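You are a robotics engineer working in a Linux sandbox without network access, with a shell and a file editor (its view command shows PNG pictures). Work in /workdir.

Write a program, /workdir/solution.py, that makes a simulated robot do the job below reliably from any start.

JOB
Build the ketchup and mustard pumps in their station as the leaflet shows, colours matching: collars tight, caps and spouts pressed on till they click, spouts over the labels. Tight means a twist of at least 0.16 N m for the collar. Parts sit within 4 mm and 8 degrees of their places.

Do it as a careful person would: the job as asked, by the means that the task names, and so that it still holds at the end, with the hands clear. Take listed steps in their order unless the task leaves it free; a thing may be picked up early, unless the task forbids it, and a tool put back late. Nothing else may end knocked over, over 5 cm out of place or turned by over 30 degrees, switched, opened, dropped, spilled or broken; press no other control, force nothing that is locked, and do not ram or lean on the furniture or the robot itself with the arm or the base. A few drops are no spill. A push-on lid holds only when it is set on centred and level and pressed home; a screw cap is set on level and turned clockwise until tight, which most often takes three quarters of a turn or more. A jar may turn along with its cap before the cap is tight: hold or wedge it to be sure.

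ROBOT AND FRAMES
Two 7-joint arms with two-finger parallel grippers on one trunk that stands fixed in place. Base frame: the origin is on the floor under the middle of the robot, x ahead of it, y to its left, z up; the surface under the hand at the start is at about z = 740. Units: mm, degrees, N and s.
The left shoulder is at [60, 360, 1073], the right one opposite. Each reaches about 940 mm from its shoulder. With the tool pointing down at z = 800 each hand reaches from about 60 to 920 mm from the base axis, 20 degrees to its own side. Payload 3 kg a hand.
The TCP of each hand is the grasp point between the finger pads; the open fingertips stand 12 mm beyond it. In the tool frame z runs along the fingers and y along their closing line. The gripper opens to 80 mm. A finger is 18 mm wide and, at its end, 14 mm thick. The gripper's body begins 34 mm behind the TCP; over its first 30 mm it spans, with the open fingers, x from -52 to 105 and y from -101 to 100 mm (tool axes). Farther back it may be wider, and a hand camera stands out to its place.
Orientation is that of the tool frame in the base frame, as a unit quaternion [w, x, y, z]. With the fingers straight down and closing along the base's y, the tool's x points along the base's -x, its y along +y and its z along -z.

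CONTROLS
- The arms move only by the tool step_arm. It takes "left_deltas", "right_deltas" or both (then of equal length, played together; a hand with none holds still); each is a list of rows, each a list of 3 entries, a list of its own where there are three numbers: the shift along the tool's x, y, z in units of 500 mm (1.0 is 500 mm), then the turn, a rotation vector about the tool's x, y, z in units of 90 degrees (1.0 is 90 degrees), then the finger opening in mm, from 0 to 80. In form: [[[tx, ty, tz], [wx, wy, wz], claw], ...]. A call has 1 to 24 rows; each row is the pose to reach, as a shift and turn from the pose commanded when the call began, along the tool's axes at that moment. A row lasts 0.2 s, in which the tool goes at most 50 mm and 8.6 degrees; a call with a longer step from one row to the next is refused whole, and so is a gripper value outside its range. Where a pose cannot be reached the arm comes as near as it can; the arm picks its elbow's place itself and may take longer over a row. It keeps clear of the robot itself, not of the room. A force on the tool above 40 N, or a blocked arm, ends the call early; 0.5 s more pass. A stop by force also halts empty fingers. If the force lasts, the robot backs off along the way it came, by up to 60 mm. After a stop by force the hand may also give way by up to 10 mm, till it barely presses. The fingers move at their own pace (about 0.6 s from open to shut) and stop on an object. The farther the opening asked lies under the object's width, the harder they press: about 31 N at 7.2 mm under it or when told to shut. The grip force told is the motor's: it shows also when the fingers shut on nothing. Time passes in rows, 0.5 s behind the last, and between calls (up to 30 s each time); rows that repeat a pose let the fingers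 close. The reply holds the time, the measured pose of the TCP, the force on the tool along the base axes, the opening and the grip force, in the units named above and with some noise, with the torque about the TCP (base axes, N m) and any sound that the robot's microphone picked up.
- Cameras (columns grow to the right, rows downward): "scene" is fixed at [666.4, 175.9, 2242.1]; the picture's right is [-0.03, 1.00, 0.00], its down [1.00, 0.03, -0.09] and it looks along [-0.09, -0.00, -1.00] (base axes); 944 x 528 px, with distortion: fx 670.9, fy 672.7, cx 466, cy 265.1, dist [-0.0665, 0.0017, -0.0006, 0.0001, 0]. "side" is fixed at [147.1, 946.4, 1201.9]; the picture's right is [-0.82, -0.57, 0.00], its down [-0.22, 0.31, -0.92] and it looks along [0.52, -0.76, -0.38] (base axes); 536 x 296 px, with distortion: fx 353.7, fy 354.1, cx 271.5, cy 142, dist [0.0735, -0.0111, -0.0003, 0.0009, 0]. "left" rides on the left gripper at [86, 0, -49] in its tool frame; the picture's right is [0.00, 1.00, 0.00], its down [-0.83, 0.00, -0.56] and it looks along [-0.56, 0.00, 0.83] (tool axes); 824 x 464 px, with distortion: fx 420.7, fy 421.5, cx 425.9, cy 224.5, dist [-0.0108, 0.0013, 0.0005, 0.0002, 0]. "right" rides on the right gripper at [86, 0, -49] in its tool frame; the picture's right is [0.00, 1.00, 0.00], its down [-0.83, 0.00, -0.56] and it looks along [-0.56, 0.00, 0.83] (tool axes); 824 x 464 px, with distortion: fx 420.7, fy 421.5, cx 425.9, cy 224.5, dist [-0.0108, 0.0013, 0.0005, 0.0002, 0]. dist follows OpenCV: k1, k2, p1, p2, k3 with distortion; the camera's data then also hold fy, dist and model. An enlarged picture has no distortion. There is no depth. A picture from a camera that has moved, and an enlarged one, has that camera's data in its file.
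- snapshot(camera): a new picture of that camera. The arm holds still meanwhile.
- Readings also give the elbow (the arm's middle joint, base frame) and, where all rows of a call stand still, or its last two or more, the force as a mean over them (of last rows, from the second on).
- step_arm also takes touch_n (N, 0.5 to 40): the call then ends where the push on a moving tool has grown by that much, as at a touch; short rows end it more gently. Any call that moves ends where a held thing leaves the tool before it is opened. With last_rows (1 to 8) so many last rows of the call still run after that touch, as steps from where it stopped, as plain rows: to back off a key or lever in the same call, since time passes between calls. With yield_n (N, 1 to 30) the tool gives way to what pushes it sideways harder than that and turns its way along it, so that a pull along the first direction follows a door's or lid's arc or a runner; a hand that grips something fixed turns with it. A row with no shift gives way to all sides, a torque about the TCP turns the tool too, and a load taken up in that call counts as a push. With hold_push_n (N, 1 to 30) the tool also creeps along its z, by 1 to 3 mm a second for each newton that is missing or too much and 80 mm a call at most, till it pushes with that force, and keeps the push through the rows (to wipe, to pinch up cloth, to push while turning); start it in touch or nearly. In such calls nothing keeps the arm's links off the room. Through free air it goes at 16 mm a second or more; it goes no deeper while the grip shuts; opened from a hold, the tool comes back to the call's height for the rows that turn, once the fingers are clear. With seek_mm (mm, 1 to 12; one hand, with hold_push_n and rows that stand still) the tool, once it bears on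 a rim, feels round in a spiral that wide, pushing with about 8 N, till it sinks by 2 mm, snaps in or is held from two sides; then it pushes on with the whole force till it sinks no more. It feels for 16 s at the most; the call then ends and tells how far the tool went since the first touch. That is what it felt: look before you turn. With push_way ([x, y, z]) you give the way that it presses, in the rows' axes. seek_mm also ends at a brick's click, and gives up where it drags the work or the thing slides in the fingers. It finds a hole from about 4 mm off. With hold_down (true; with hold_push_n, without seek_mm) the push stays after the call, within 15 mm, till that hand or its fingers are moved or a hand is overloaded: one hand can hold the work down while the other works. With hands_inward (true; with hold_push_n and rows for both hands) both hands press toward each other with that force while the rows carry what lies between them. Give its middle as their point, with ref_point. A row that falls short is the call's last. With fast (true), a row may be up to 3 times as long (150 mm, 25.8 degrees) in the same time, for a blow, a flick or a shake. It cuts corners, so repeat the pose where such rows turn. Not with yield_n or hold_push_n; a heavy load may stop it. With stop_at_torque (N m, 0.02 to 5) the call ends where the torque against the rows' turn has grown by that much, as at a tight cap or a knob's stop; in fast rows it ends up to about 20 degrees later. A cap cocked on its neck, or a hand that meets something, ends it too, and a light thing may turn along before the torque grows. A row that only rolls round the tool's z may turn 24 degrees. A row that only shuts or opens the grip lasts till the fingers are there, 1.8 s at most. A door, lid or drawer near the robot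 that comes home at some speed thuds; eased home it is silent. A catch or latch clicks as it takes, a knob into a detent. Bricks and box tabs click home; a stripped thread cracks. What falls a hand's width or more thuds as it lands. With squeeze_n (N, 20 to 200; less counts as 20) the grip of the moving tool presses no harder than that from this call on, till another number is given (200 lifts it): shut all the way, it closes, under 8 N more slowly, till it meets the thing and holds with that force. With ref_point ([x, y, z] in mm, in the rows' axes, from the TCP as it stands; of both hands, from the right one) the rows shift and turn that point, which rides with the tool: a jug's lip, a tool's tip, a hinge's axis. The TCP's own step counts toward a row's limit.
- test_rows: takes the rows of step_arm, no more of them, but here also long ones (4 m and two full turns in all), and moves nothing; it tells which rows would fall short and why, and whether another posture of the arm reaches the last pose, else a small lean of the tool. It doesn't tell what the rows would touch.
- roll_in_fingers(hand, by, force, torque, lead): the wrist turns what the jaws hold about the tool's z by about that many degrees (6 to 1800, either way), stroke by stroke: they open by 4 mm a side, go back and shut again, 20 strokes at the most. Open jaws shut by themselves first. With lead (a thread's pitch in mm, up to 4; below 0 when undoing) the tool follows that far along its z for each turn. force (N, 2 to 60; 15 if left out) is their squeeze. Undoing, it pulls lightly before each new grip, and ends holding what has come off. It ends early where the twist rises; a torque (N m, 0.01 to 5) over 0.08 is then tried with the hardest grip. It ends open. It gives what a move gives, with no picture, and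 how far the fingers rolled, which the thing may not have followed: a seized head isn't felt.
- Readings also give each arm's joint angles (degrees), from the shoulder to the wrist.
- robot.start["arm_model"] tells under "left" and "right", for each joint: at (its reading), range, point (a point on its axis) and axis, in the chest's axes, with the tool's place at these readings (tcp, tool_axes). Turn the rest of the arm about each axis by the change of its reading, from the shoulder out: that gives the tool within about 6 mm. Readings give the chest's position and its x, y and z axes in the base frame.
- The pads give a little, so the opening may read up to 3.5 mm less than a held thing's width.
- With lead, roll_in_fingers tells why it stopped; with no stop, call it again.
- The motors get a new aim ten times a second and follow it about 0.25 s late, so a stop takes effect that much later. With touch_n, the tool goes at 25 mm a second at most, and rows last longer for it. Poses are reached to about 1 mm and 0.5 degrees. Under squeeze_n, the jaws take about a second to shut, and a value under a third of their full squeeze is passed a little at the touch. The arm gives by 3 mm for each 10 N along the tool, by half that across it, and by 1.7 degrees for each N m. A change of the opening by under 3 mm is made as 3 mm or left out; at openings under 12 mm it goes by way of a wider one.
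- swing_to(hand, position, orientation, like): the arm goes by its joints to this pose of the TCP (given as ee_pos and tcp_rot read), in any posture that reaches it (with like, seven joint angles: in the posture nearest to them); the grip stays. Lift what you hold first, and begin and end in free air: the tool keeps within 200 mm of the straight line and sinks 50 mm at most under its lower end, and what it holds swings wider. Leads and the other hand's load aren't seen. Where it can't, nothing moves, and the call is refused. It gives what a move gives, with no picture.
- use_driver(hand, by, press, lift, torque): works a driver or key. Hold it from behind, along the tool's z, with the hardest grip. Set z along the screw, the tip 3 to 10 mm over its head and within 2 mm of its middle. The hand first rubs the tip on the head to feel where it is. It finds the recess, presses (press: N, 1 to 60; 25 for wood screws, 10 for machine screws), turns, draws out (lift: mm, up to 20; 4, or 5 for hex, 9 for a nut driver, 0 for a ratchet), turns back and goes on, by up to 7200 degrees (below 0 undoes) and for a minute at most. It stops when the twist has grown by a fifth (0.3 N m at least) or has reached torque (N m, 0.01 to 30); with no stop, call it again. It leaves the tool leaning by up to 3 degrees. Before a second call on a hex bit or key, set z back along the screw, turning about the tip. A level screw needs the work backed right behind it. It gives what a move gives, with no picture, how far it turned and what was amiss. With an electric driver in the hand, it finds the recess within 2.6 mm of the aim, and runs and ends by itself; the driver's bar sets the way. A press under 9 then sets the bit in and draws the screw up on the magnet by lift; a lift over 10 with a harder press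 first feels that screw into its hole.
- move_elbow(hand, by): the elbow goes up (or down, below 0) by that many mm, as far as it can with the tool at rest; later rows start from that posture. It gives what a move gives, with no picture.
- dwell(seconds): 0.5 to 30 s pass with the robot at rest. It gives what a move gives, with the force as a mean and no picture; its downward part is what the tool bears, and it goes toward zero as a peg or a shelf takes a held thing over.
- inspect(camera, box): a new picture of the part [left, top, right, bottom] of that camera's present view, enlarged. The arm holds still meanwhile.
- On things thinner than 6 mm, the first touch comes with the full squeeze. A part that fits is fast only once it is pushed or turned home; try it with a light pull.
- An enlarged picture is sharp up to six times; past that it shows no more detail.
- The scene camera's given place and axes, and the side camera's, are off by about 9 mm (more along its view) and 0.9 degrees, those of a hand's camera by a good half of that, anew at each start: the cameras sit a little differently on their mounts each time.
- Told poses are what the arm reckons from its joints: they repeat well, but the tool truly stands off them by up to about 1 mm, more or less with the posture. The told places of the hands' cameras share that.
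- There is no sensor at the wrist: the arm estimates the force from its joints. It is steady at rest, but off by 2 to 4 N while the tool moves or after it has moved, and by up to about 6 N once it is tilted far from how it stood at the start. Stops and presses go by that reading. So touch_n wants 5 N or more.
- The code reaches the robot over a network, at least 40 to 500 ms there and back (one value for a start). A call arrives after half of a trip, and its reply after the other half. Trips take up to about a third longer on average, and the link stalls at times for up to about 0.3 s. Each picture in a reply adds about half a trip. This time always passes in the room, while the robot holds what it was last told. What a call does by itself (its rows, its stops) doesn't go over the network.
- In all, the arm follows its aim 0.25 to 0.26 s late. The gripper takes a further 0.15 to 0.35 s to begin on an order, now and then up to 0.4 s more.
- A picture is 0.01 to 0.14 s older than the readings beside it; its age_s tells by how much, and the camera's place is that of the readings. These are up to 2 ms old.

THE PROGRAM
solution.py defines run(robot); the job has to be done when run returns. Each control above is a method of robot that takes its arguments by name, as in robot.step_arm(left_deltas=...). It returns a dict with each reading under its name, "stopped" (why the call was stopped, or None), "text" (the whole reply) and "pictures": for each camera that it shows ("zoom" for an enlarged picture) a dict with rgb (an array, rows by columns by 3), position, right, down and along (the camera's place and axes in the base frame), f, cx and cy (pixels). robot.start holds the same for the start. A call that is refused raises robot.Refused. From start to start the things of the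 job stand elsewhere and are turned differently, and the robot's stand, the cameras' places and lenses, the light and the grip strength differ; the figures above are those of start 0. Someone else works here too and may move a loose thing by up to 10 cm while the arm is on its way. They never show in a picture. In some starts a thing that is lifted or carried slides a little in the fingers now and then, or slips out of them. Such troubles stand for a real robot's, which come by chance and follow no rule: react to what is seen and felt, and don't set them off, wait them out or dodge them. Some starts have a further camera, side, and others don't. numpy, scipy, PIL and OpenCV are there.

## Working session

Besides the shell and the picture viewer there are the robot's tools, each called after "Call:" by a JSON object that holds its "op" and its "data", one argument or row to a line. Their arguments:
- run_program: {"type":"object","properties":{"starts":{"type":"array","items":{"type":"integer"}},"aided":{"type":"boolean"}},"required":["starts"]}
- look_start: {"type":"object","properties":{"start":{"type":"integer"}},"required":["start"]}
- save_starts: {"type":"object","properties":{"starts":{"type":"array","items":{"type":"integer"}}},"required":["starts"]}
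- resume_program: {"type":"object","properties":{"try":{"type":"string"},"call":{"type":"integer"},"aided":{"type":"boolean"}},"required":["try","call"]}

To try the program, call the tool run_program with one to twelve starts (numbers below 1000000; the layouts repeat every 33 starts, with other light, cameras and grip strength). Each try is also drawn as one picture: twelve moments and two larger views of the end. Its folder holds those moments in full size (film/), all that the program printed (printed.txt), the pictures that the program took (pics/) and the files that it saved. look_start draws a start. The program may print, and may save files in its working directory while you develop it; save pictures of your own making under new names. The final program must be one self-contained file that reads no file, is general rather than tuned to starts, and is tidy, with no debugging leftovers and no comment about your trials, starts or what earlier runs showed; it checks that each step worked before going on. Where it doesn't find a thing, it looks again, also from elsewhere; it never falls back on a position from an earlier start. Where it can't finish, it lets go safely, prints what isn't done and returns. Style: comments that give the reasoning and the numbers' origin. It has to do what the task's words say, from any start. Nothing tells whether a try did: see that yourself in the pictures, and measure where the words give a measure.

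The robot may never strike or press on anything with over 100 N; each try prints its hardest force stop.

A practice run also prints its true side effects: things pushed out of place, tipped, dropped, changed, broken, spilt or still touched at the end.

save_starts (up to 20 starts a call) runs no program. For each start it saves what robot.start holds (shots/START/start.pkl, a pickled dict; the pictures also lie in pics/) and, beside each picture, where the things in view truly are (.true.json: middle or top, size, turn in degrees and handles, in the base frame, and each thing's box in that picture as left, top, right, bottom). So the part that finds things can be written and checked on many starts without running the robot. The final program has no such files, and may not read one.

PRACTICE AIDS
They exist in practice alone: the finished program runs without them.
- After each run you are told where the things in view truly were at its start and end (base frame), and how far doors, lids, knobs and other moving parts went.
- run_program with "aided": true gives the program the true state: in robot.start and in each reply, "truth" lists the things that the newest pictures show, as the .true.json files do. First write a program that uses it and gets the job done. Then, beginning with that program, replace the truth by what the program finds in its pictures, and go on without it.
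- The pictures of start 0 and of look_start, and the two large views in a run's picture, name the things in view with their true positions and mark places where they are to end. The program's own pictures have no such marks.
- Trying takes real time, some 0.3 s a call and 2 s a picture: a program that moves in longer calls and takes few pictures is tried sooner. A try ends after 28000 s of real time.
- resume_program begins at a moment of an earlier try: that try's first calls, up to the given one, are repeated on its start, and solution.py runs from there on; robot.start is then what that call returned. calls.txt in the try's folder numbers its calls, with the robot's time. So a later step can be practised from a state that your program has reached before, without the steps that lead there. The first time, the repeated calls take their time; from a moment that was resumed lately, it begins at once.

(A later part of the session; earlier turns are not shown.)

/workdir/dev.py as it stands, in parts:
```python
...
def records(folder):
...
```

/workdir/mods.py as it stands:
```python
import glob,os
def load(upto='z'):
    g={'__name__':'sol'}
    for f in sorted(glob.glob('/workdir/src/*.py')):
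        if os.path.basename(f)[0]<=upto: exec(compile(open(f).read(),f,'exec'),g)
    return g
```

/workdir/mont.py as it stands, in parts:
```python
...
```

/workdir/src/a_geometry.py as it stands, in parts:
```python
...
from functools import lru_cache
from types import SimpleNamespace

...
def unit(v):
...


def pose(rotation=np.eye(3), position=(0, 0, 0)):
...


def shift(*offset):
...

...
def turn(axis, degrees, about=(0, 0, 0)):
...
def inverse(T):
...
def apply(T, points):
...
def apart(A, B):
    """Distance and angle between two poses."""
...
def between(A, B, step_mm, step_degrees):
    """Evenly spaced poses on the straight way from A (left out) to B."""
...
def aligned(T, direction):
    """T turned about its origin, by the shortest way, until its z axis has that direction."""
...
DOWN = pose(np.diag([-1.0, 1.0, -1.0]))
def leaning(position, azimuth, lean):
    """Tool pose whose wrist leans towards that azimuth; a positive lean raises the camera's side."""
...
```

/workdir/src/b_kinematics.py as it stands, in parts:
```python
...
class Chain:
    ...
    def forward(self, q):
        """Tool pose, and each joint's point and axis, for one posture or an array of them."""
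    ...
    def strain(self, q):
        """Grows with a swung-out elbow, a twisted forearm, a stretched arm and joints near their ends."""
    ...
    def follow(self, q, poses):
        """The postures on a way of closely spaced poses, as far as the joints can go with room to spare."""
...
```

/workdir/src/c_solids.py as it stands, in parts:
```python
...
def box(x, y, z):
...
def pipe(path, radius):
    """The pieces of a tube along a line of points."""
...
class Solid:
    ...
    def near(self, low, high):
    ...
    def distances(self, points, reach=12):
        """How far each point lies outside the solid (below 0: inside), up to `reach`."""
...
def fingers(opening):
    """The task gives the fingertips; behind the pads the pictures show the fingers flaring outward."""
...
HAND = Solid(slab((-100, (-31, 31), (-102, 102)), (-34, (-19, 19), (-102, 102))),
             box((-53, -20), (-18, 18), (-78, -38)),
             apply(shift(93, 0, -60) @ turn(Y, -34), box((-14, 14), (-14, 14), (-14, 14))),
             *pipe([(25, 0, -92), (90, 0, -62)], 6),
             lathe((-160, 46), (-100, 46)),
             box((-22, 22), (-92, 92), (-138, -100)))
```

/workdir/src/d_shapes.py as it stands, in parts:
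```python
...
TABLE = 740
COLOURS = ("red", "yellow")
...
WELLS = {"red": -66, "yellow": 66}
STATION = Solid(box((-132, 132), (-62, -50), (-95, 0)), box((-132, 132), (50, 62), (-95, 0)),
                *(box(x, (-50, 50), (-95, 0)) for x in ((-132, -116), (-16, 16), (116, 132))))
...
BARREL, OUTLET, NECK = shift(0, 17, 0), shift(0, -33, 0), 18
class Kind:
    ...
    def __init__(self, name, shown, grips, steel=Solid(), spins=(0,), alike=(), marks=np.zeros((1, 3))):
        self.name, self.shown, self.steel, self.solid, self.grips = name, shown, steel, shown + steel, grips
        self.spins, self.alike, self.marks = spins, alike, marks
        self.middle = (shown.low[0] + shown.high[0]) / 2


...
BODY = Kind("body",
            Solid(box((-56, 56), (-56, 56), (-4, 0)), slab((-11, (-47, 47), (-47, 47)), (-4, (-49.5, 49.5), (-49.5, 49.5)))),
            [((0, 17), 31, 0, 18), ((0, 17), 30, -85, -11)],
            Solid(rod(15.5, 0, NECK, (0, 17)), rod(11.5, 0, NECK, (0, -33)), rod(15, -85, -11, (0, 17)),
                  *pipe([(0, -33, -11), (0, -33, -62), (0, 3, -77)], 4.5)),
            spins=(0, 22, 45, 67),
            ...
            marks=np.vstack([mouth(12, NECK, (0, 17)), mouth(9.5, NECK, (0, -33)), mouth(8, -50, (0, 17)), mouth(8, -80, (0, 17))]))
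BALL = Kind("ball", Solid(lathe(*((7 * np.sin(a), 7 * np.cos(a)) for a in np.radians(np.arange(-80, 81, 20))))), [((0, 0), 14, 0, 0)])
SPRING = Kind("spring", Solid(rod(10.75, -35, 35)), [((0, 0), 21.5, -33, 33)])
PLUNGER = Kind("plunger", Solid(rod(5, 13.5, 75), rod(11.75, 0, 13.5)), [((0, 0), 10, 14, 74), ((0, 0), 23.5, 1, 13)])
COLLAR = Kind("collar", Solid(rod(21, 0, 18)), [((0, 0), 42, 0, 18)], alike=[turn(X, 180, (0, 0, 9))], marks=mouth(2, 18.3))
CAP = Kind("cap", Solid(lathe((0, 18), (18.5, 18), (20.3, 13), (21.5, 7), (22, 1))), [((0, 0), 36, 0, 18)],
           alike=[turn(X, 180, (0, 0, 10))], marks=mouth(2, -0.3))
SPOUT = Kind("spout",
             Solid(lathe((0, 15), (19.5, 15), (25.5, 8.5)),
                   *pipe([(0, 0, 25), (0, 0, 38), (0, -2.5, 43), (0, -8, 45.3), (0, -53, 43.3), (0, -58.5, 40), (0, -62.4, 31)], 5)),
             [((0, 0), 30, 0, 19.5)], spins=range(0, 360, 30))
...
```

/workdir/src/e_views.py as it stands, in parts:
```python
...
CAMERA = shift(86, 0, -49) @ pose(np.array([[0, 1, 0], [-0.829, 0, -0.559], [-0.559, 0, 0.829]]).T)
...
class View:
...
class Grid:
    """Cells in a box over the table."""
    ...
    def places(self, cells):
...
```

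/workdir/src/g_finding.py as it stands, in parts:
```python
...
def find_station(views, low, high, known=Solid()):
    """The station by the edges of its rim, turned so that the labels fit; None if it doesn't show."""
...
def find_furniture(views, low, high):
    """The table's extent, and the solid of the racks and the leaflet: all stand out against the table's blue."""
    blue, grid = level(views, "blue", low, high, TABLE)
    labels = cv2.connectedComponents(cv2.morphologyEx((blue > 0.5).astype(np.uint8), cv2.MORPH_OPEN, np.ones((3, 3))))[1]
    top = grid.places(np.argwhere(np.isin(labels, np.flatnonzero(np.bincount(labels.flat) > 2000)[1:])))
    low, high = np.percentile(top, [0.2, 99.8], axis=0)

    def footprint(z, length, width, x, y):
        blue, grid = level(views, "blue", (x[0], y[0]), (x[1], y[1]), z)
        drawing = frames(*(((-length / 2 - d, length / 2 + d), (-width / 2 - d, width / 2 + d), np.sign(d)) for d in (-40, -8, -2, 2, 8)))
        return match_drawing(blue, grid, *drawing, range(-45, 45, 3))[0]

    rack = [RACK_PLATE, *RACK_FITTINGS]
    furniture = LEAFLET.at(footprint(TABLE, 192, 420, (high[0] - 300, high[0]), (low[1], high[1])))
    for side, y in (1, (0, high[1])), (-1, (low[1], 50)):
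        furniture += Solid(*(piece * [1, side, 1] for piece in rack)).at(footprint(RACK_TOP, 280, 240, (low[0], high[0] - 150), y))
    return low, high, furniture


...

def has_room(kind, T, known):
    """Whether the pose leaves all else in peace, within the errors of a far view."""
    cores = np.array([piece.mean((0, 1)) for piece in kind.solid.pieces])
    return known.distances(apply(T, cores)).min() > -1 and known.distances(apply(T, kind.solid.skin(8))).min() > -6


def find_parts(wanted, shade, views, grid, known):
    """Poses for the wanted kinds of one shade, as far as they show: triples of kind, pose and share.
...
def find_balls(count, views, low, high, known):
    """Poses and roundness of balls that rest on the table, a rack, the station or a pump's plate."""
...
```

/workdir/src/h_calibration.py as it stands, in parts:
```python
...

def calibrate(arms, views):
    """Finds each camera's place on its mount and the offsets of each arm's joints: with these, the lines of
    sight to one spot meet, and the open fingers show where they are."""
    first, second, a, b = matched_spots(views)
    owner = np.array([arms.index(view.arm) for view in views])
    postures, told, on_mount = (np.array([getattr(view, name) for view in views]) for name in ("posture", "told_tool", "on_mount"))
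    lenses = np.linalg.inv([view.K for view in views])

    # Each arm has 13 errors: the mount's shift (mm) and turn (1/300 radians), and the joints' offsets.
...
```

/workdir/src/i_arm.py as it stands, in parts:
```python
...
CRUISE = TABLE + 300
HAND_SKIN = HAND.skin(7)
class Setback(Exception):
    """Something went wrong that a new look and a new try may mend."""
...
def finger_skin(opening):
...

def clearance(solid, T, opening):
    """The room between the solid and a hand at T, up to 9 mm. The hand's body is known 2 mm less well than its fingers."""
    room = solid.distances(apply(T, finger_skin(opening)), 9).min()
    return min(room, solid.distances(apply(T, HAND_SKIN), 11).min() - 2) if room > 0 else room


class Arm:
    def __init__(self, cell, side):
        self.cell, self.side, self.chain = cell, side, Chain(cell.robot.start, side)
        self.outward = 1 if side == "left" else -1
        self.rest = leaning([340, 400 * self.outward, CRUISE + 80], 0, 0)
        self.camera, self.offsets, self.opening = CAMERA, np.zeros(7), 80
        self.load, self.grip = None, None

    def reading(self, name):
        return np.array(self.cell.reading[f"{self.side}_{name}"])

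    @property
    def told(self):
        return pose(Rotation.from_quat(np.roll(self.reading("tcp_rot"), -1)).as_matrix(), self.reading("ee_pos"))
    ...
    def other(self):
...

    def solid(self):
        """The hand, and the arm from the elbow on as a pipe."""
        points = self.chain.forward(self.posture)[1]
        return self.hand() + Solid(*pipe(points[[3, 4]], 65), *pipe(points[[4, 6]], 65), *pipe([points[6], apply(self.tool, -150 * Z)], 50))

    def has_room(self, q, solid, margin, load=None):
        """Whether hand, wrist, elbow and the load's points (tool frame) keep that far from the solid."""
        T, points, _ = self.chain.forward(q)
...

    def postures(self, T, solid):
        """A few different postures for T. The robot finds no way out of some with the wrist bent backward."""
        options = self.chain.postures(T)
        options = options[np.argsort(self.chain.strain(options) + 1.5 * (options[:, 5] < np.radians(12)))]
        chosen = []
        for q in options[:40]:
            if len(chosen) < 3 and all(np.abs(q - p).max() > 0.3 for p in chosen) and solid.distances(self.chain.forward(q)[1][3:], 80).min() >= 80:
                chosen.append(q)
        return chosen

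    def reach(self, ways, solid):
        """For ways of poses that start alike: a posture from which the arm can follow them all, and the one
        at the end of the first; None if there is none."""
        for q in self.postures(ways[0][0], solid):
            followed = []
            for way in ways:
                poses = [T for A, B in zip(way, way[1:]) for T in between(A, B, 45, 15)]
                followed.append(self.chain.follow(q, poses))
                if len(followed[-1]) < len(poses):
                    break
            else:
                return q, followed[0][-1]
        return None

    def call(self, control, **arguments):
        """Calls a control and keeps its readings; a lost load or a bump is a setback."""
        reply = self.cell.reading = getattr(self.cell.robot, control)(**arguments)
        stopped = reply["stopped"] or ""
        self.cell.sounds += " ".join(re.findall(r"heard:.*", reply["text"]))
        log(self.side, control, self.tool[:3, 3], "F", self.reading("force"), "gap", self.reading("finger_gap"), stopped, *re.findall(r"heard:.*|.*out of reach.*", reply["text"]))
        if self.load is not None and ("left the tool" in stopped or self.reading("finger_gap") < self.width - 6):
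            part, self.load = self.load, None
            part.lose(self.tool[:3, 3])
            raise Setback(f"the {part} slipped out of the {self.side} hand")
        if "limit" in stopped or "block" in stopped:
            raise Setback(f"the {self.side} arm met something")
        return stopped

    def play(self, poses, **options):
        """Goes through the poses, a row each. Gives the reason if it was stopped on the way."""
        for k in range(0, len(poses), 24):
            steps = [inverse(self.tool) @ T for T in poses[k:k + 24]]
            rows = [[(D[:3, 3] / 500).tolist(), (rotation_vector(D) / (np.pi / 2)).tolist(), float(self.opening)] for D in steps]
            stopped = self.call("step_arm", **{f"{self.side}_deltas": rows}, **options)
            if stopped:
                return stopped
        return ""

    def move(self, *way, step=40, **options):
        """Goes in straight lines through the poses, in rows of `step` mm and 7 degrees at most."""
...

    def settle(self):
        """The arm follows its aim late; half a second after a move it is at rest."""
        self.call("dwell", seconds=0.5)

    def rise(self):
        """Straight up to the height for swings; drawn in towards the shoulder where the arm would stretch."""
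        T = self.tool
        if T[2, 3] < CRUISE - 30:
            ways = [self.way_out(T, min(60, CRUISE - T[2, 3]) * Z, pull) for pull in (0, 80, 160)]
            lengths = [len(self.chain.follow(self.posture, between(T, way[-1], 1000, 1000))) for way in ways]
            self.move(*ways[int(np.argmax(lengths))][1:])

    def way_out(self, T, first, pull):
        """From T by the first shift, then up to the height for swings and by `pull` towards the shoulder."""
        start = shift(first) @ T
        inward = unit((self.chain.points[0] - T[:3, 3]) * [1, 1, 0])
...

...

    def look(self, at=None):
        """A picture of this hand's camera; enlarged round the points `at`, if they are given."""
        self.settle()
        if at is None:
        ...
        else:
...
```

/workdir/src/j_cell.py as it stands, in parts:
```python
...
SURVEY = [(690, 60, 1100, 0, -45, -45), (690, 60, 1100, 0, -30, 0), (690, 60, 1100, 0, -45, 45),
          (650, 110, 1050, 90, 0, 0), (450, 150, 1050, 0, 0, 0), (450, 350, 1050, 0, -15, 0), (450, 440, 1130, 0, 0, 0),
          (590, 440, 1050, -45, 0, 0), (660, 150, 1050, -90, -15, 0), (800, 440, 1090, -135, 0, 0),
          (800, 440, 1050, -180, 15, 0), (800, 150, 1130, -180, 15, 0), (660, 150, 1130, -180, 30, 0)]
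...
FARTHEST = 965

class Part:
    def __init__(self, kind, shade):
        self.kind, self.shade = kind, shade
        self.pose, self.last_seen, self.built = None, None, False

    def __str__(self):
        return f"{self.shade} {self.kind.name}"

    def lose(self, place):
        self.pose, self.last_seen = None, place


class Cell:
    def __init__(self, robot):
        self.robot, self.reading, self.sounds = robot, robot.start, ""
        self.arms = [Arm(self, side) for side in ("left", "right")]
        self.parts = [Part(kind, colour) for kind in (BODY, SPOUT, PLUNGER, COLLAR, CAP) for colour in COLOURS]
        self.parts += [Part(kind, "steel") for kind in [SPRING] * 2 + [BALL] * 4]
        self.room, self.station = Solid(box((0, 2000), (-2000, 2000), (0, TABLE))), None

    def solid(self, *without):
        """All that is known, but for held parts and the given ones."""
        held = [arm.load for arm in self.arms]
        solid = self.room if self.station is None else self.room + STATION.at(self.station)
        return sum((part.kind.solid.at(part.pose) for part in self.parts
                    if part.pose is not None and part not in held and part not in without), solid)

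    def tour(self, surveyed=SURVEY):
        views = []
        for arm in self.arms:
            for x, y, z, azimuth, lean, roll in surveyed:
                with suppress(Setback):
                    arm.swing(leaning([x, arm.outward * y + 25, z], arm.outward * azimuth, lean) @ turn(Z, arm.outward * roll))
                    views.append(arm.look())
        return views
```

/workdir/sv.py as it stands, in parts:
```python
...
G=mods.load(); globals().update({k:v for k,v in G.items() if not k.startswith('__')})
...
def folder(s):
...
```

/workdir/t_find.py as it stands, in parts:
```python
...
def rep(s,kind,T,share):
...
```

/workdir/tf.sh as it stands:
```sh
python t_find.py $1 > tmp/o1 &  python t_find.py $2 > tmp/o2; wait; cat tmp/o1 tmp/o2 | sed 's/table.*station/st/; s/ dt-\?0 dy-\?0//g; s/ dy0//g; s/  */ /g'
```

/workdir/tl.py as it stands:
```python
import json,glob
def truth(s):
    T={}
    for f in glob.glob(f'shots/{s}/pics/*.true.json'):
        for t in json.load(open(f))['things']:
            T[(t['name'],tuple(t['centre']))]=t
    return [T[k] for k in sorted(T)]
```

View /workdir/tmp/a.png

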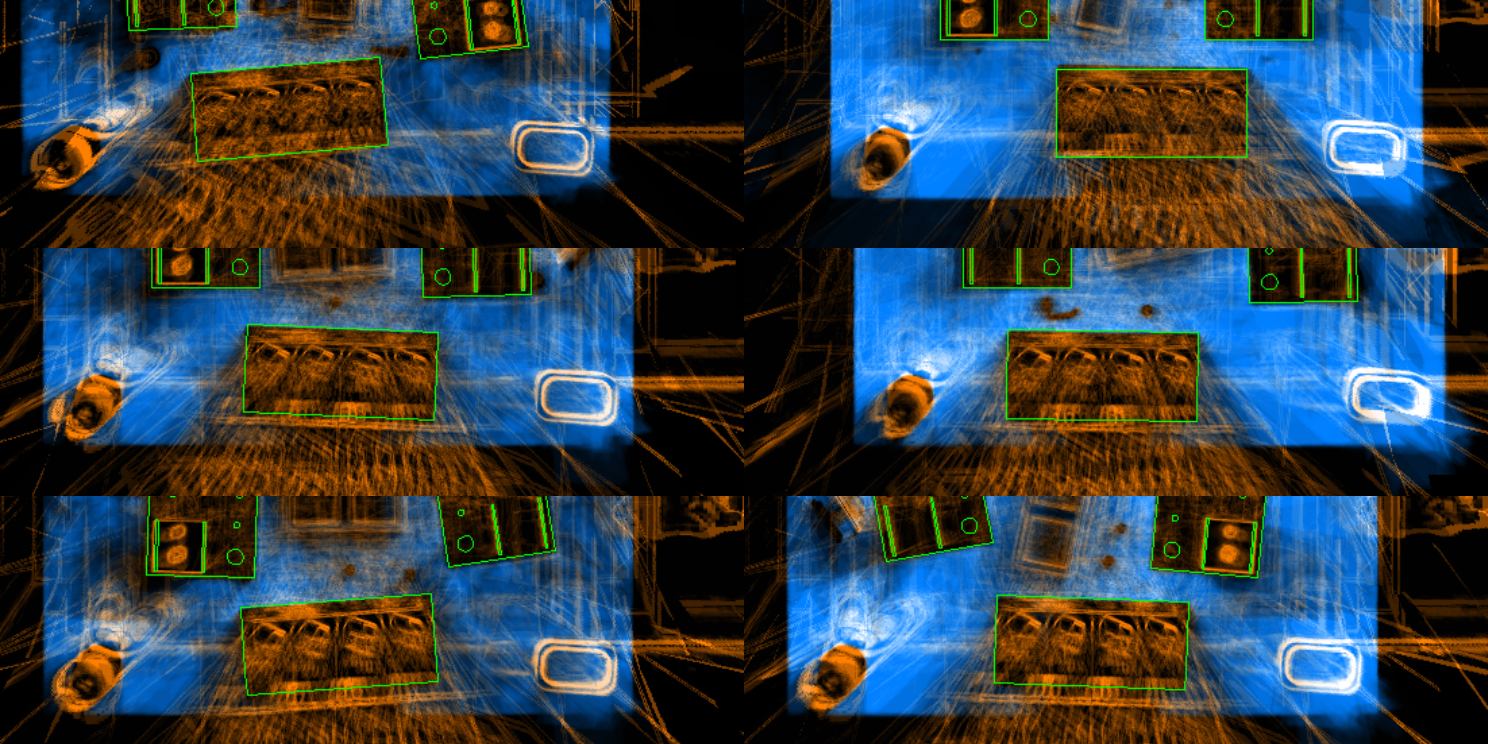

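```bash
cd /workdir
python - <<'EOF'
p='src/g_finding.py'; t=open(p).read()
t=t.replace('''    """The table's extent, and the solid of the racks and the leaflet: all stand out against the table's blue."""''','''    """The table's extent, and the solid of all that stands on and round it for good.

    The racks and the leaflet stand out against the table's blue. A can and a pan take up its far
    corners, and there may be a wall behind any edge but the near one.
    """''')
t=t.replace('''    return low, high, furniture
''','''    far = (high[0] - 190, high[0])
    return low, high, furniture + Solid(box(far, (low[1], low[1] + 200), (TABLE, TABLE + 160)),
                                        box(far, (high[1] - 235, high[1]), (TABLE, TABLE + 110)),
                                        box((high[0], 2000), (-2000, 2000), (0, 2000)),
                                        box((low[0], 2000), (-2000, low[1] - 10), (0, 2000)),
                                        box((low[0], 2000), (high[1] + 10, 2000), (0, TABLE + 200)))
''')
open(p,'w').write(t)

p='src/d_shapes.py'; t=open(p).read()
t=t.replace("[((0, 0), 14, 0, 0)])","[((0, 0), 14, -2.5, 2.5)])")
open(p,'w').write(t)

p='src/i_arm.py'; t=open(p).read()
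i=t.index('def clearance'); j=t.index('class Arm')
t=t[:i]+'''def clearance(solid, T, opening):
    """The room between the solid and a hand at T, up to 6 mm. The hand's body is known 2 mm less well than its fingers."""
    for thinning in 14, 1:
        room = min(solid.distances(apply(T, finger_skin(opening)[::thinning]), 6).min(),
                   solid.distances(apply(T, HAND_SKIN[::thinning]), 8).min() - 2)
        if room < 0:
            break
    return room


def back(T, mm):
    return T @ shift(0, 0, -mm)


def up(T, mm):
    return shift(0, 0, mm) @ T


'''+t[j:]
t=t.replace("self.load, self.grip = None, None","# The held part, its pose in the tool frame and its width between the pads.\n        self.load, self.grip, self.width = None, None, 0")
i=t.index('    def solid(self)'); j=t.index('    def has_room')
t=t[:i]+'''    def solid(self):
        """The hand with its load, and the arm from the elbow on as a pipe."""
        points = self.chain.forward(self.posture)[1]
        links = Solid(*pipe(points[[3, 4]], 65), *pipe(points[[4, 6]], 65), *pipe([points[6], apply(self.tool, -150 * Z)], 50))
        return self.hand() + links

'''.replace('with its load, and','and')+t[j:]
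i=t.index('    def reach(self'); j=t.index('    def play(')
t=t[:i]+'''    def reach(self, ways, solid):
        """For ways of poses that start alike: a posture from which the arm can follow them all, and the one
        at the end of the first way; None if there is none."""
        for q in self.postures(ways[0][0], solid):
            followed = []
            for way in ways:
                poses = [T for A, B in zip(way, way[1:]) for T in between(A, B, 60, 20)]
                followed.append(self.chain.follow(q, poses))
                if len(followed[-1]) < len(poses):
                    break
            else:
                return q, followed[0][-1]
        return None

    def call(self, control, **arguments):
        """Calls a control and keeps its readings; a lost load or a bump is a setback."""
        reply = self.cell.reading = getattr(self.cell.robot, control)(**arguments)
        stopped = reply["stopped"] or ""
        self.cell.sounds += " ".join(re.findall(r"heard:.*", reply["text"]))
        log(self.side, control, self.tool[:3, 3], "F", self.reading("force"), "M", self.reading("ft_torque") * 100, "gap", self.reading("finger_gap"), stopped, *re.findall(r"heard:.*|.*out of reach.*|.*seek.*|.*felt.*", reply["text"]))
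        for arm in self.cell.arms:
            # A held thing reads up to 3.5 mm under its width.
            if arm.load is not None and (arm.reading("finger_gap") < arm.width - 5 or arm is self and "left the tool" in stopped):
                part, arm.load = arm.load, None
                part.lose(arm.tool[:3, 3])
                raise Setback(f"the {part} slipped out of the {arm.side} hand")
        if "limit" in stopped or "block" in stopped:
            raise Setback(f"the {self.side} arm met something")
        return stopped

'''+t[j:]
i=t.index('    def rise(self)'); j=t.index('    def look(')
t=t[:i]+'''    def way_out(self, T, clear):
        """From T by way of `clear` up to the height for swings, drawn in where the arm would stretch up there."""
        # The wrist lies 210 mm behind the TCP, and is at ease within 700 mm of the shoulder.
        inward = (self.chain.points[0] - back(clear, 210)[:3, 3]) * [1, 1, 0]
        pull = max(0, np.linalg.norm(inward) - 700) * unit(inward)
        return [T, clear, shift(pull) @ up(clear, max(CRUISE - clear[2, 3], 1))]

    def rise(self):
        """Up to the height for swings. The first 110 mm go straight up: that lifts a body out of its rack."""
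        T = self.tool
        if T[2, 3] < CRUISE - 30:
            self.move(*self.way_out(T, up(T, min(110, CRUISE - 10 - T[2, 3])))[1:])

    def park(self):
        if apart(self.tool, self.rest)[0] > 30:
            self.swing(self.rest, beside_other=True)

    def swing(self, T, like=None, beside_other=False):
        """Through free air to T. The other arm makes room unless it is meant to be near."""
        self.rise()
        line = np.linspace(self.tool[:3, 3], T[:3, 3], 8)
        if not beside_other and self.other.solid().distances(np.vstack([line, line + 200 * Z]), 260).min() < 260:
            self.other.park()
        solid = self.cell.solid(self.load) + self.other.solid()
        ends = ([] if like is None else [like]) + self.postures(T, solid)
        # The robot's joints take the straight way, if that is clear of the robot itself. Where that way isn't
        # clear of the room, or is refused, a stop higher up or nearer the arm's own side may help.
        for stop in None, up(T, CRUISE + 90 - T[2, 3]), leaning([480, 250 * self.outward, CRUISE + 100], 0, 0), self.rest:
            stops = [[]] if stop is None else [[q] for q in self.postures(stop, solid)[:2]]
            for route in ([*first, end] for end in ends for first in stops):
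                path = np.vstack([np.linspace(a, b, 12)[1:-1] for a, b in zip([self.posture, *route], route)])
                if all(self.has_room(q, solid, 15) for q in path):
                    with suppress(self.cell.robot.Refused):
                        for aim, q in zip([stop, T][-len(route):], route):
                            self.call("swing_to", hand=self.side, position=aim[:3, 3].tolist(), like=np.degrees(q).tolist(),
                                      orientation=np.roll(Rotation.from_matrix(aim[:3, :3]).as_quat(), 1).tolist())
                        return
        raise Setback(f"the {self.side} arm finds no way")

    def look(self):
        """A picture of this hand's camera, once the arm is at rest: it follows its aim late."""
        self.call("dwell", seconds=0.5)
        picture = self.cell.robot.snapshot(camera=self.side)["pictures"][self.side]
        return View(picture, self, fingers(self.reading("finger_gap")).at(self.tool) + self.other.solid())
'''
i=t.index('    def settle(self)'); j=t.index('    def way_out')
t=t[:i]+t[j:]
i=t.index('    def has_room'); j=t.index('    def postures')
t=t[:i]+'''    def has_room(self, q, solid, margin):
        """Whether hand, load, wrist and elbow keep that far from the solid in this posture."""
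        T, points, _ = self.chain.forward(q)
        skin = [HAND_SKIN[::5], finger_skin(self.opening)[::5]] + ([apply(self.grip, self.load.kind.skin)] if self.load else [])
        # The links are 60 mm thick round their joints.
        return solid.distances(apply(T, np.vstack(skin)), margin).min() >= margin and solid.distances(points[3:], margin + 60).min() >= margin + 60

'''+t[j:]
open(p,'w').write(t)

p='src/d_shapes.py'; t=open(p).read()
t=t.replace("        self.middle = (shown.low[0] + shown.high[0]) / 2\n","        self.middle, self.skin, self.round = (shown.low[0] + shown.high[0]) / 2, self.solid.skin(8), len(spins) == 1\n")
open(p,'w').write(t)
p='src/g_finding.py'; t=open(p).read()
t=t.replace("apply(T, kind.solid.skin(8))","apply(T, kind.skin)")
open(p,'w').write(t)

p='src/j_cell.py'; t=open(p).read()
t=t[:t.index('class Part')]+'''class Part:
    def __init__(self, kind, shade):
        self.kind, self.shade = kind, shade
        self.pose, self.last_seen, self.built = None, None, False
        # Tool poses with which a pick or an insertion went wrong.
        self.failures = []

    def __str__(self):
        return f"{self.shade} {self.kind.name}"

    def lose(self, place):
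        self.pose, self.last_seen = None, place


class Cell:
    def __init__(self, robot):
        self.robot, self.reading, self.sounds = robot, robot.start, ""
        self.arms = [Arm(self, side) for side in ("left", "right")]
        self.parts = [Part(kind, colour) for kind in (BODY, SPOUT, PLUNGER, COLLAR, CAP) for colour in COLOURS]
        self.parts += [Part(kind, "steel") for kind in [SPRING] * 2 + [BALL] * 4]
        self.room, self.station = Solid(box((0, 2000), (-2000, 2000), (0, TABLE))), None
        # The part of the table to search; the first survey narrows it down.
        self.low, self.high = np.array([350, -850]), np.array([1250, 900])

    def part(self, kind, colour):
        return next(part for part in self.parts if part.kind is kind and part.shade == colour)

    def holder(self, part):
        return next((arm for arm in self.arms if arm.load is part), None)

    def solid(self, *without):
        """All that is known, but for the given parts."""
        solid = self.room if self.station is None else self.room + STATION.at(self.station)
        for part in self.parts:
            arm = self.holder(part)
            if part.pose is not None and part not in without:
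                solid += part.kind.solid.at(part.pose if arm is None else arm.tool @ arm.grip)
        return solid

    def move_station(self, motion):
        self.station = motion @ self.station
        for part in self.parts:
            if part.built:
                part.pose = motion @ part.pose

    def views_from(self, arm, poses):
        views = []
        for T in poses:
            with suppress(Setback):
                arm.swing(T)
                views.append(arm.look())
        return views

    def tour(self, offset=(0, 25, 0)):
        return [view for arm in self.arms for view in self.views_from(
            arm, [leaning(np.add([x, arm.outward * y, z], offset), arm.outward * azimuth, lean) @ turn(Z, arm.outward * roll)
                  for x, y, z, azimuth, lean, roll in SURVEY])]

    def survey(self, views):
        """Calibrates with the views of a tour, and finds all things in them."""
        calibrate(self.arms, views)
        self.low, self.high, furniture = find_furniture(views, self.low, self.high)
        self.room += furniture
        self.high[0] = min(self.high[0], FARTHEST)
        self.station = find_station(views, self.low, self.high)
        self.identify(views, self.low, self.high)

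    def identify(self, views, low, high):
        """Seeks the missing parts between these corners. Large kinds come first: they hide the small ones."""
        grid = Grid((*(low - 20), TABLE + 2), (*high, TABLE + (180 if any(part.built for part in self.parts) else 140)), 4)
        for kinds in [BODY], [SPOUT, PLUNGER, COLLAR, CAP], [SPRING], [BALL]:
            for shade in *COLOURS, "steel":
                missing = [part for part in self.parts if part.pose is None and part.kind in kinds and part.shade == shade]
                if missing:
                    finds = (find_balls(len(missing), views, low, high, self.solid()) if BALL in kinds else
                             find_parts([part.kind for part in missing], shade, views, grid, self.solid()))
                    for kind, T, share in finds:
                        next(part for part in missing if part.kind is kind and part.pose is None).pose = T
                        log("found", shade, kind.name, T[:3, 3], T[:3, 2] * 100, round(share, 2), truth(kind, T))

    def views_round(self, place):
        """Views of a place from all sides that an empty hand can get to."""
        arm = min(self.arms, key=lambda arm: (arm.load is not None, -arm.outward * place[1]))
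        poses = []
        for azimuth in np.arange(-120, 121, 60) * arm.outward - 45 * arm.outward:
            # Of the leans that aim the camera at the place, the first that the arm reaches.
            options = [shift(*place[:2], TABLE) @ turn(Z, azimuth) @ turn(Y, lean) @ DOWN @ CAMERA @ shift(0, 0, -420) @ inverse(CAMERA)
                       for lean in (0, 15, 30, 45, -15)]
            options = [shift(apply(inverse(T @ CAMERA), T[:3, 3])[:0].sum() * Z) @ T for T in options]
            poses += [T for T in options if len(arm.postures(T, self.solid()))][:1]
        return self.views_from(arm, poses)
'''
open(p,'w').write(t)
EOF
python - <<'EOF'
p='/workdir/src/j_cell.py'; t=open(p).read()
i=t.index('    def views_round')
t=t[:i]+'''    def views_round(self, place):
        """Views of a place from all sides that the nearest empty hand can get to."""
        arm = min(self.arms, key=lambda arm: (arm.load is not None, -arm.outward * place[1]))
        poses = []
        for azimuth in np.arange(75, -226, -60) * arm.outward:
            options = [aimed([*place[:2], TABLE], azimuth, lean) for lean in (0, 15, 30, 45, -15)]
            poses += [T for T in options if arm.postures(T, self.solid())][:1]
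        return self.views_from(arm, poses)

    def search(self, part):
        """Looks for a missing part: round the place where it was last, then on tours over the whole table."""
        if part.last_seen is not None:
            place = np.clip(part.last_seen[:2], self.low, self.high)
            self.identify(self.views_round(place), np.maximum(place - 200, self.low), np.minimum(place + 200, self.high))
        if part.pose is None:
            self.identify(self.tour(next(self.offsets)), self.low, self.high)
        if part.pose is None:
            raise Setback(f"the {part} is nowhere to be seen")
'''
t=t.replace('''class Part:''','''def aimed(place, azimuth, lean):
    """The leaning tool pose, at the height for swings, whose camera looks at the place."""
    camera = leaning((0, 0, CRUISE), azimuth, lean) @ CAMERA
    seen = camera[:3, 3] + camera[:3, 2] * (place[2] - camera[2, 3]) / camera[2, 2]
    return leaning(place - seen + CRUISE * Z, azimuth, lean)


class Part:''')
t=t.replace("    def tour(self, offset=(0, 25, 0)):\n","    def tour(self):\n        \"\"\"Views of the whole table; each tour takes them from slightly other places.\"\"\"\n        offset = next(self.tour_offsets)\n")
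t=t.replace("self.tour(next(self.offsets))","self.tour()")
t=t.replace("        # The part of the table to search;","        self.tour_offsets = cycle([(0, 25, 0), (-50, -30, 0), (30, 60, 30)])\n        # The part of the table to search;")
open(p,'w').write(t)
p='/workdir/src/a_geometry.py'; t=open(p).read()
t=t.replace("from types import","from itertools import cycle\nfrom types import")
open(p,'w').write(t)
EOF
cat > src/k_planning.py <<'EOF'
# ----------------------------------------------------------------------------------------------
# Planning: by which hand and grasp a part is taken, handed over and put in.
# Costs have no unit: 1 is a clear drawback, such as a lean of 55 degrees.
# ----------------------------------------------------------------------------------------------

# The fingers open this much wider than a part to take it, and to let it go.
TAKING, LETTING = 10, 7
# The hand looks at a part from these distances on its way in.
FAR_LOOK, NEAR_LOOK = 130, 55
HAND_OVER_COST = 6


class Plan(SimpleNamespace):
    """The outcome of a search."""


def cheapest(trials):
    """Best-first search. A trial is a first cost and a generator, which yields a further cost after each of
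    its ever dearer checks (infinite if that fails), and last its plan."""
    heap = [(cost, k, trial) for k, (cost, trial) in enumerate(trials)]
    heapq.heapify(heap)
    while heap:
        cost, k, trial = heapq.heappop(heap)
        outcome = next(trial)
        if isinstance(outcome, Plan):
            outcome.cost = cost
            return outcome
        if outcome < np.inf:
            heapq.heappush(heap, (cost + outcome, k, trial))
    return None


def crowding(solid, poses, opening):
    """The cost of a hand's poses that come within 5 mm of the solid; infinite under 0.8 mm."""
    room = 5
    for T in poses:
        room = min(room, clearance(solid, T, opening))
        if room < 0.8:
            return np.inf
    return 2 * (1 - room / 5) ** 2


def lean_of(T):
    return np.degrees(np.arccos(np.clip(-T[2, 2], -1, 1)))


def awkwardness(arm, T, failures=()):
    """The cost of a tool pose that leans, turns its camera from the robot, lies far over or has failed before."""
    return ((lean_of(T) / 55) ** 2 + 0.05 * (1 + T[0, 0]) + max(0, 50 - arm.outward * T[1, 3]) / 400
            + sum(2 for failed in failures if apart(T, failed)[0] < 20 and apart(T, failed)[1] < 40))


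def reaching(arm, ways, solid):
    """The cost of the posture for these ways, and the posture at the first way's end."""
    postures = arm.reach(ways, solid)
    return (np.inf, None) if postures is None else (max(0, arm.chain.strain(postures[0]) - 0.8) / 2, postures[1])


class Grasp:
    """A tool pose in a part's frame. Grasps of one family differ only by a turn round the gripped axis."""

    def __init__(self, kind, tool, width, cost=0.0, family=None):
        self.kind, self.tool, self.width, self.cost = kind, tool, width, cost
        self.family = family if kind.round and family else self

    def fit_cost(self):
        """Whether the hand comes in and shuts without touching the part elsewhere."""
        if self.family not in FIT_COSTS:
            shuts = clearance(self.kind.solid, self.tool, self.width + 3) > 0.3
            FIT_COSTS[self.family] = crowding(self.kind.solid, (back(self.tool, mm) for mm in (0, 15, 35)), self.width + TAKING) / 2 if shuts else np.inf
        return FIT_COSTS[self.family]


FIT_COSTS = {}


@lru_cache(None)
def grasps(kind):
    """All grasps across the kind's round places that have 5 mm or more of the line of contact on the pads."""
    found = []
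    for at, width, low, high in kind.grips:
        line = np.arange(low, high + 0.1, 0.5)[:, None] * Z
        spacing = np.clip((high - low) / 8, 1.5, 6)
        for height in np.arange(high + 6, low - 7, -spacing):
            for lean in range(-180, 180, 15):
                for aside in 0, -4, 4, -7, 7:
                    T = leaning((aside, 0, height), 0, lean)
                    x, _, z = apply(inverse(T), line).T
                    touching = (np.abs(x) <= 8) & (z >= -7) & (z <= 10)
                    if touching.sum() > 10:
                        # A long line of contact through the pads' middle holds best, and near the part's middle.
                        cost = (1 - min(touching.sum() / 30, 1) + np.hypot(x, z / 2)[touching].min() / 12 + abs(aside) / 40
                                + abs(height - kind.middle[2]) / 150)
                        found += [Grasp(kind, shift(*at, 0) @ turn(Z, azimuth) @ T, width, cost, (kind, low, height, lean, aside))
                                  for azimuth in range(0, 360, 15)]
    return found


class Planner:
    """Plans for one part and one step, with the things as they stand now."""

    def __init__(self, cell, part, step):
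        self.cell, self.part, self.step, self.kind = cell, part, step, part.kind
        self.solid, self.goal, self.placings = cell.solid(part), step.frame(cell), {}

    def upright(self, tool):
        """The grasp as it counts for putting the part in: a spring goes in with the longer end down."""
        return turn(X, 180) @ tool if self.kind is SPRING and tool[2, 3] < 0 else tool

    def least_placing_cost(self, grasp):
        return 0 if self.kind is BALL else (lean_of(self.upright(grasp.tool)) / 55) ** 2

    def placing(self, arm, grasp):
        """How to turn the part so that this hand can put it in: a plan with the tool's pose in the part's frame."""
        def trial(tool):
            T = self.goal @ shift(0, 0, self.step.release) @ tool
            opening, fall = grasp.width + LETTING, self.step.entry + HOVER - self.step.release
            yield crowding(self.solid, [T], opening)
            yield crowding(self.solid, [*(up(T, mm) for mm in np.arange(15, fall + 30, 20)), *(back(T, mm) for mm in (15, 40, 80))], opening)
            cost, posture = reaching(arm, ways := [arm.way_out(T, up(T, fall)), arm.way_out(T, back(T, NEAR_LOOK))], self.solid)
            yield cost
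            yield Plan(symmetry=tool @ inverse(grasp.tool), gate=ways[0][-1], posture=posture)

        if (arm, grasp.family) not in self.placings:
            tools = [self.upright(grasp.tool)]
            if self.kind is BALL:
                tools = [leaning((0, 0, 0), 0, lean) @ shift(-inverse(grasp.tool)[:3, 3]) for lean in (0, -15, 15, -30, 30)]
            tools = [turn(Z, spin) @ tool for tool in tools for spin in (range(0, 360, 15) if self.kind.round else [0])]
            self.placings[arm, grasp.family] = cheapest(
                (awkwardness(arm, self.goal @ shift(0, 0, self.step.release) @ tool, self.part.failures), trial(tool))
                for tool in tools if lean_of(tool) < 100)
        return self.placings[arm, grasp.family]

    def picking(self):
        """The hand and grasp for the part where it lies; best such that the same hand can put it in."""
        def trial(arm, grasp, T):
            opening = grasp.width + TAKING
            yield grasp.fit_cost()
            # The ground's height is well known: it is enough to miss it.
            yield np.inf if clearance(self.solid, T, opening) < 0.8 else crowding(self.solid, [up(T, 4)], opening)
            yield crowding(self.solid, [*(back(T, mm) for mm in (15, 35, 60, 95, FAR_LOOK)), *(up(T, mm) for mm in (25, 60, 110))], opening)
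            cost, posture = reaching(arm, ways := [arm.way_out(T, back(T, FAR_LOOK)), arm.way_out(T, up(T, 110))], self.solid)
            yield cost
            placing = self.placing(arm, grasp)
            yield min(placing.cost if placing else np.inf, HAND_OVER_COST) - min(self.least_placing_cost(grasp), HAND_OVER_COST)
            if not placing:
                meeting = self.meeting(arm, grasp)
                yield meeting.cost if meeting else np.inf
            yield Plan(arm=arm, grasp=grasp, gate=ways[0][-1], posture=posture)

        poses = [(grasp, self.part.pose @ grasp.tool) for grasp in grasps(self.kind)]
        return cheapest((grasp.cost + awkwardness(arm, T, self.part.failures) + min(self.least_placing_cost(grasp), HAND_OVER_COST), trial(arm, grasp, T))
                        for grasp, T in poses if lean_of(T) < (50 if self.kind is BALL else 80) for arm in self.cell.arms)

    def meeting(self, giver, held):
        """The other hand's grasp and the place where it takes the part over; best such that it can put it in."""
        taker, hand = giver.other, (HAND + fingers(held.width) + fingers(held.width + LETTING)).at(held.tool)

        def trial(grasp):
            yield grasp.fit_cost()
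            yield crowding(hand, (back(grasp.tool, mm) for mm in (0, 15, 35, 70)), grasp.width + TAKING)
            yield crowding((HAND + fingers(grasp.width)).at(grasp.tool), (back(held.tool, mm) for mm in (15, 35, 70)), held.width + LETTING)
            placing = self.placing(taker, grasp)
            yield min(placing.cost if placing else np.inf, HAND_OVER_COST) - min(self.least_placing_cost(grasp), HAND_OVER_COST)
            place = self.meeting_place(giver, held, grasp)
            yield place.cost if place else np.inf
            yield Plan(**vars(place), grasp=grasp)

        # The wrists are too thick to meet at a narrower angle.
        return cheapest((grasp.cost + min(self.least_placing_cost(grasp), HAND_OVER_COST), trial(grasp))
                        for grasp in grasps(self.kind) if grasp.tool[:3, 2] @ held.tool[:3, 2] < np.cos(np.radians(70)))

    def meeting_place(self, giver, held, grasp):
        """A pose of the part in which both hands come from their own sides, and from above or behind."""
        def trial(T):
            given, taken = T @ held.tool, T @ grasp.tool
            yield crowding(self.solid, [up(given, -30), up(taken, -30)], 80)
            cost, giving = reaching(giver, [[given, given], [given, back(given, FAR_LOOK)]], self.solid)
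            yield cost
            cost, taking = reaching(giver.other, [[taken, back(taken, FAR_LOOK)]], self.solid)
            yield cost
            yield Plan(pose=T, giving=giving, taking=taking)

        across = unit(grasp.tool[:3, 2] - held.tool[:3, 2]) * giver.outward
        ahead = unit(grasp.tool[:3, 2] + held.tool[:3, 2] + 0.01 * held.tool[:3, 0])
        frame = aligned(pose(np.array([np.cross(across, ahead), across, ahead]).T), ahead)
        frame[:3, :3] = Rotation.from_matrix(frame[:3, :3]).as_matrix()
        return cheapest((abs(pitch - 150) / 100 + abs(yaw) / 60 + abs(roll) / 60,
                         trial(shift(620, 0, CRUISE) @ turn(Z, yaw) @ turn(X, roll) @ turn(Y, pitch) @ inverse(frame) @ shift(-held.tool[:3, 3])))
                        for pitch in (90, 120, 150, 180) for yaw in (0, -30, 30) for roll in (0, -25, 25))
EOF
python - <<'EOF'
p='/workdir/src/k_planning.py'; t=open(p).read()
t=t.replace('''        frame = aligned(pose(np.array([np.cross(across, ahead), across, ahead]).T), ahead)
        frame[:3, :3] = Rotation.from_matrix(frame[:3, :3]).as_matrix()
''','''        frame = pose(Rotation.from_matrix(np.array([np.cross(across, ahead), across, ahead]).T).as_matrix())
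''')
open(p,'w').write(t)
EOF
cat > src/j_steps.py <<'EOF'
# ----------------------------------------------------------------------------------------------
# The leaflet's steps.
# ----------------------------------------------------------------------------------------------

# A part waits this far above its entry while the hand looks at the pump.
HOVER = 20
# The plunger's rod ends this high above the plate.
ROD_TOP = 67


class Step:
    """A kind's place on one pump. Heights are those of the part's origin above the plate's top.

    entry: where it would strike if it were off centre; release: where the hand lets go; seat: where it ends.
    """

    def __init__(self, colour, name, kind, axis, entry, release, seat):
        self.colour, self.name, self.kind, self.axis = colour, f"{colour} pump's {name}", kind, axis
        self.entry, self.release, self.seat, self.part = entry, release, seat, None

    def frame(self, cell):
        body = cell.part(BODY, self.colour)
        return (body.pose if body.built else cell.station @ shift(WELLS[self.colour], 0, 5)) @ self.axis


def leaflet_steps():
    # The fingertips reach up to 8 mm past a ball's middle; a spring is guided once 30 mm of it are in the barrel.
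    steps = [("body", BODY, np.eye(4), 85, 0, 0),
             ("barrel ball", BALL, BARREL, NECK + 10, NECK + 10, -77),
             ("spring", SPRING, BARREL, NECK + 35, NECK + 5, -43),
             ("plunger", PLUNGER, BARREL, NECK, -8, -8),
             ("collar", COLLAR, BARREL, ROD_TOP, 12, 12),
             ("cap", CAP, BARREL, ROD_TOP, 55, 55),
             ("outlet ball", BALL, OUTLET, NECK + 10, NECK + 10, 7),
             ("spout", SPOUT, OUTLET, NECK, 3.5, 3.5)]
    return [Step(colour, *step) for step in steps for colour in COLOURS]
EOF
cat > t_world.py <<'EOF'
"""survey results of recorded tours -> tmp/world{s}.pkl"""
from sv import *
from t_find import rep
for s in map(int,sys.argv[1:]):
    V=views(s); cell=V[0].arm.cell; out=[]; t=time.time()
    G['calibrate']=lambda *a:None; G['truth']=lambda k,T:(k,T); G['log']=lambda *a:out.append(rep(s,*a[-1],a[-2]))
    cell.survey(V); print(s,*out,'MISSING',*[str(p) for p in cell.parts if p.pose is None],'%.0f'%(time.time()-t))
    pickle.dump((cell.room.pieces,cell.station,[p.pose for p in cell.parts],cell.low,cell.high),open(f'tmp/world{s}.pkl','wb'))
EOF
sed -i 's/t_find.py/t_world.py/g' tf.sh; bash tf.sh "0 1 2 3 4 5 6 7 8 9" "10 11 12 13 14 16 17 22 23"
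```

```text
0 bo95 bo93 co94 ca89 sp86 pl85 ca94 pl90 ?0.88 sp59 sp53 ba66 ba51 ba48 ball 0.43 !!144 at [574. 59. 747.] MISSING yellow collar 19
1 bo78 bo94 co94 ca95 sp87 pl84 co95 ca88 pl90 ?0.87 sp65 sp54 ba67 ba65 ball 0.58 !!412 at [886. 400. 747.] ball 0.56 !!151 at [ 513. -405. 747.] MISSING 21
2 bo84 bo95 co94 ca91 pl87 sp83 co97 ca97 ?0.89 pl92 sp70 sp48 ba69 ba46 ba44 ball 0.41 !!181 at [679. 556. 747.] MISSING 20
3 bo86 bo93 ca96 co92 spout 0.89 !!1 dt-4 dy63 at [707. 529. 753.] pl76 co95 ca94 pl88 ?0.88 sp52 sp39 ba51 ba49 ba48 ba46 MISSING 21
4 bo77 bo98 co95 sp89 pl82 ca76 ca96 co92 ?0.92 pl84 sp62 sp51 ba57 ba53 ba52 ba41 MISSING 24
5 bo91 bo82 co95 ca94 sp87 co90 ?0.86 pl83 ca83 sp61 sp54 ball 0.50 !!149 at [ 717. -155. 747.] ba48 ba45 ba41 MISSING red plunger 20
6 bo93 bo93 ca97 co94 pl81 sp82 ca91 co91 pl92 ?0.85 sp67 sp52 ba59 ball 0.57 !!246 at [ 682. -340. 747.] ba49 ba49 MISSING 25
7 bo96 bo73 co97 sp84 pl81 ca86 co96 ca92 pl85 ?0.76 sp49 sp45 ba66 ba60 ba58 ba58 MISSING 23
8 bo86 bo96 ca97 co81 sp86 pl84 co94 ca95 ?0.91 pl82 sp70 sp69 ba52 ba49 ba48 ba43 MISSING 19
9 bo98 bo79 co97 ca96 sp88 pl76 co97 ca91 ?0.88 pl85 sp67 sp49 ba64 ba52 ba50 ba47 MISSING 20
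10 bo92 bo96 co96 ca93 sp91 pl83 ca95 pl90 ?0.88 co96 sp72 sp61 ba48 ba47 ba45 ba44 MISSING 20
11 bo78 bo98 co95 spout 0.90 !!1 dt1 dy9 at [491. 473. 754.] ca75 pl76 co95 ?0.86 pl79 ca95 sp58 sp37 ba57 ba57 ba55 ba45 MISSING 28
12 bo78 bo95 ca96 co89 pl91 sp87 ca97 co96 ?0.89 pl85 sp72 sp44 ba60 ba52 ba47 ba43 MISSING 26
13 bo94 bo97 ca96 co93 sp87 pl84 co96 pl89 ?0.89 ca84 sp46 sp40 ba51 ba47 ball 0.45 !!104 at [ 754. -245. 755.] ba41 MISSING 27
14 bo75 bo97 co88 ca92 sp84 pl92 ca97 co96 pl86 ?0.87 sp54 sp48 ba59 ba57 ba51 ball 0.51 !!455 at [491. 747. 747.] MISSING 29
16 bo95 bo96 co96 sp87 ca90 co96 ?0.88 pl85 ca97 sp56 sp54 ba56 ba46 ball 0.43 !!113 at [ 478. -218. 747.] ba43 MISSING red plunger 26
17 bo79 bo85 ca86 co89 sp81 pl83 ca95 co95 ?0.92 pl86 sp60 sp47 ba59 ba57 ba49 ball 0.45 !!283 at [450. 808. 747.] MISSING 24
22 bo81 bo96 co98 ca95 pl92 sp86 ca93 co89 pl85 sp56 sp48 ba62 ba56 ba55 ba48 MISSING yellow spout 25
23 bo95 bo75 co96 sp88 pl94 ca94 collar 0.97 !!2 dt135 at [ 544. -376. 754.] ca96 ?0.88 pl84 sp68 sp56 ba61 ba53 ball 0.46 !!408 at [872. 365. 755.] ba45 MISSING 24
```

```bash
cd /workdir && cat > t_plan.py <<'EOF'
from sv import *
st=dev.records(folder(0))[0][2]
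def world(s):
    cell=Cell(SimpleNamespace(start=st)); room,cell.station,P,cell.low,cell.high=pickle.load(open(f'tmp/world{s}.pkl','rb')); cell.room=Solid(*room)
    for p,T in zip(cell.parts,P): p.pose=T
    return cell
if __name__=='__main__':
  for s in map(int,sys.argv[1:]):
    cell=world(s); out=[]
    for step in leaflet_steps():
        c=[p for p in cell.parts if p.kind is step.kind and not p.built and p.shade in(step.colour,'steel') and p.pose is not None]
        if not c: continue
        part=max(c,key=lambda p:p.pose[1,3]*(1 if step.colour=='red' else -1)); t=time.time(); P=Planner(cell,part,step); plan=P.picking()
        txt=part.kind.name[:2]
        if plan is None: txt+=f' NONE{part.pose[:3,3].round()}'
        else:
            pl=P.placing(plan.arm,plan.grasp); txt+=f' {plan.arm.side[0]}{lean_of(part.pose@plan.grasp.tool):.0f}'
            if not pl:
                m=P.meeting(plan.arm,plan.grasp); pl=P.placing(plan.arm.other,m.grasp); txt+='>H'
            txt+=f'>{lean_of(pl.gate):.0f}' if pl else '>H'
            txt+=f' c{plan.cost:.1f}'
        if time.time()-t>3: txt+=f' t{time.time()-t:.0f}'
        out.append(txt); part.pose=step.frame(cell)@shift(0,0,step.seat); part.built=True
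    print(s,' | '.join(out),flush=True)
EOF
timeout 550 python t_plan.py 0 1 2 3 > tmp/o1 & timeout 550 python t_plan.py 4 5 6 7 > tmp/o2; wait; cat tmp/o1 tmp/o2
```

```text
(no output)
```

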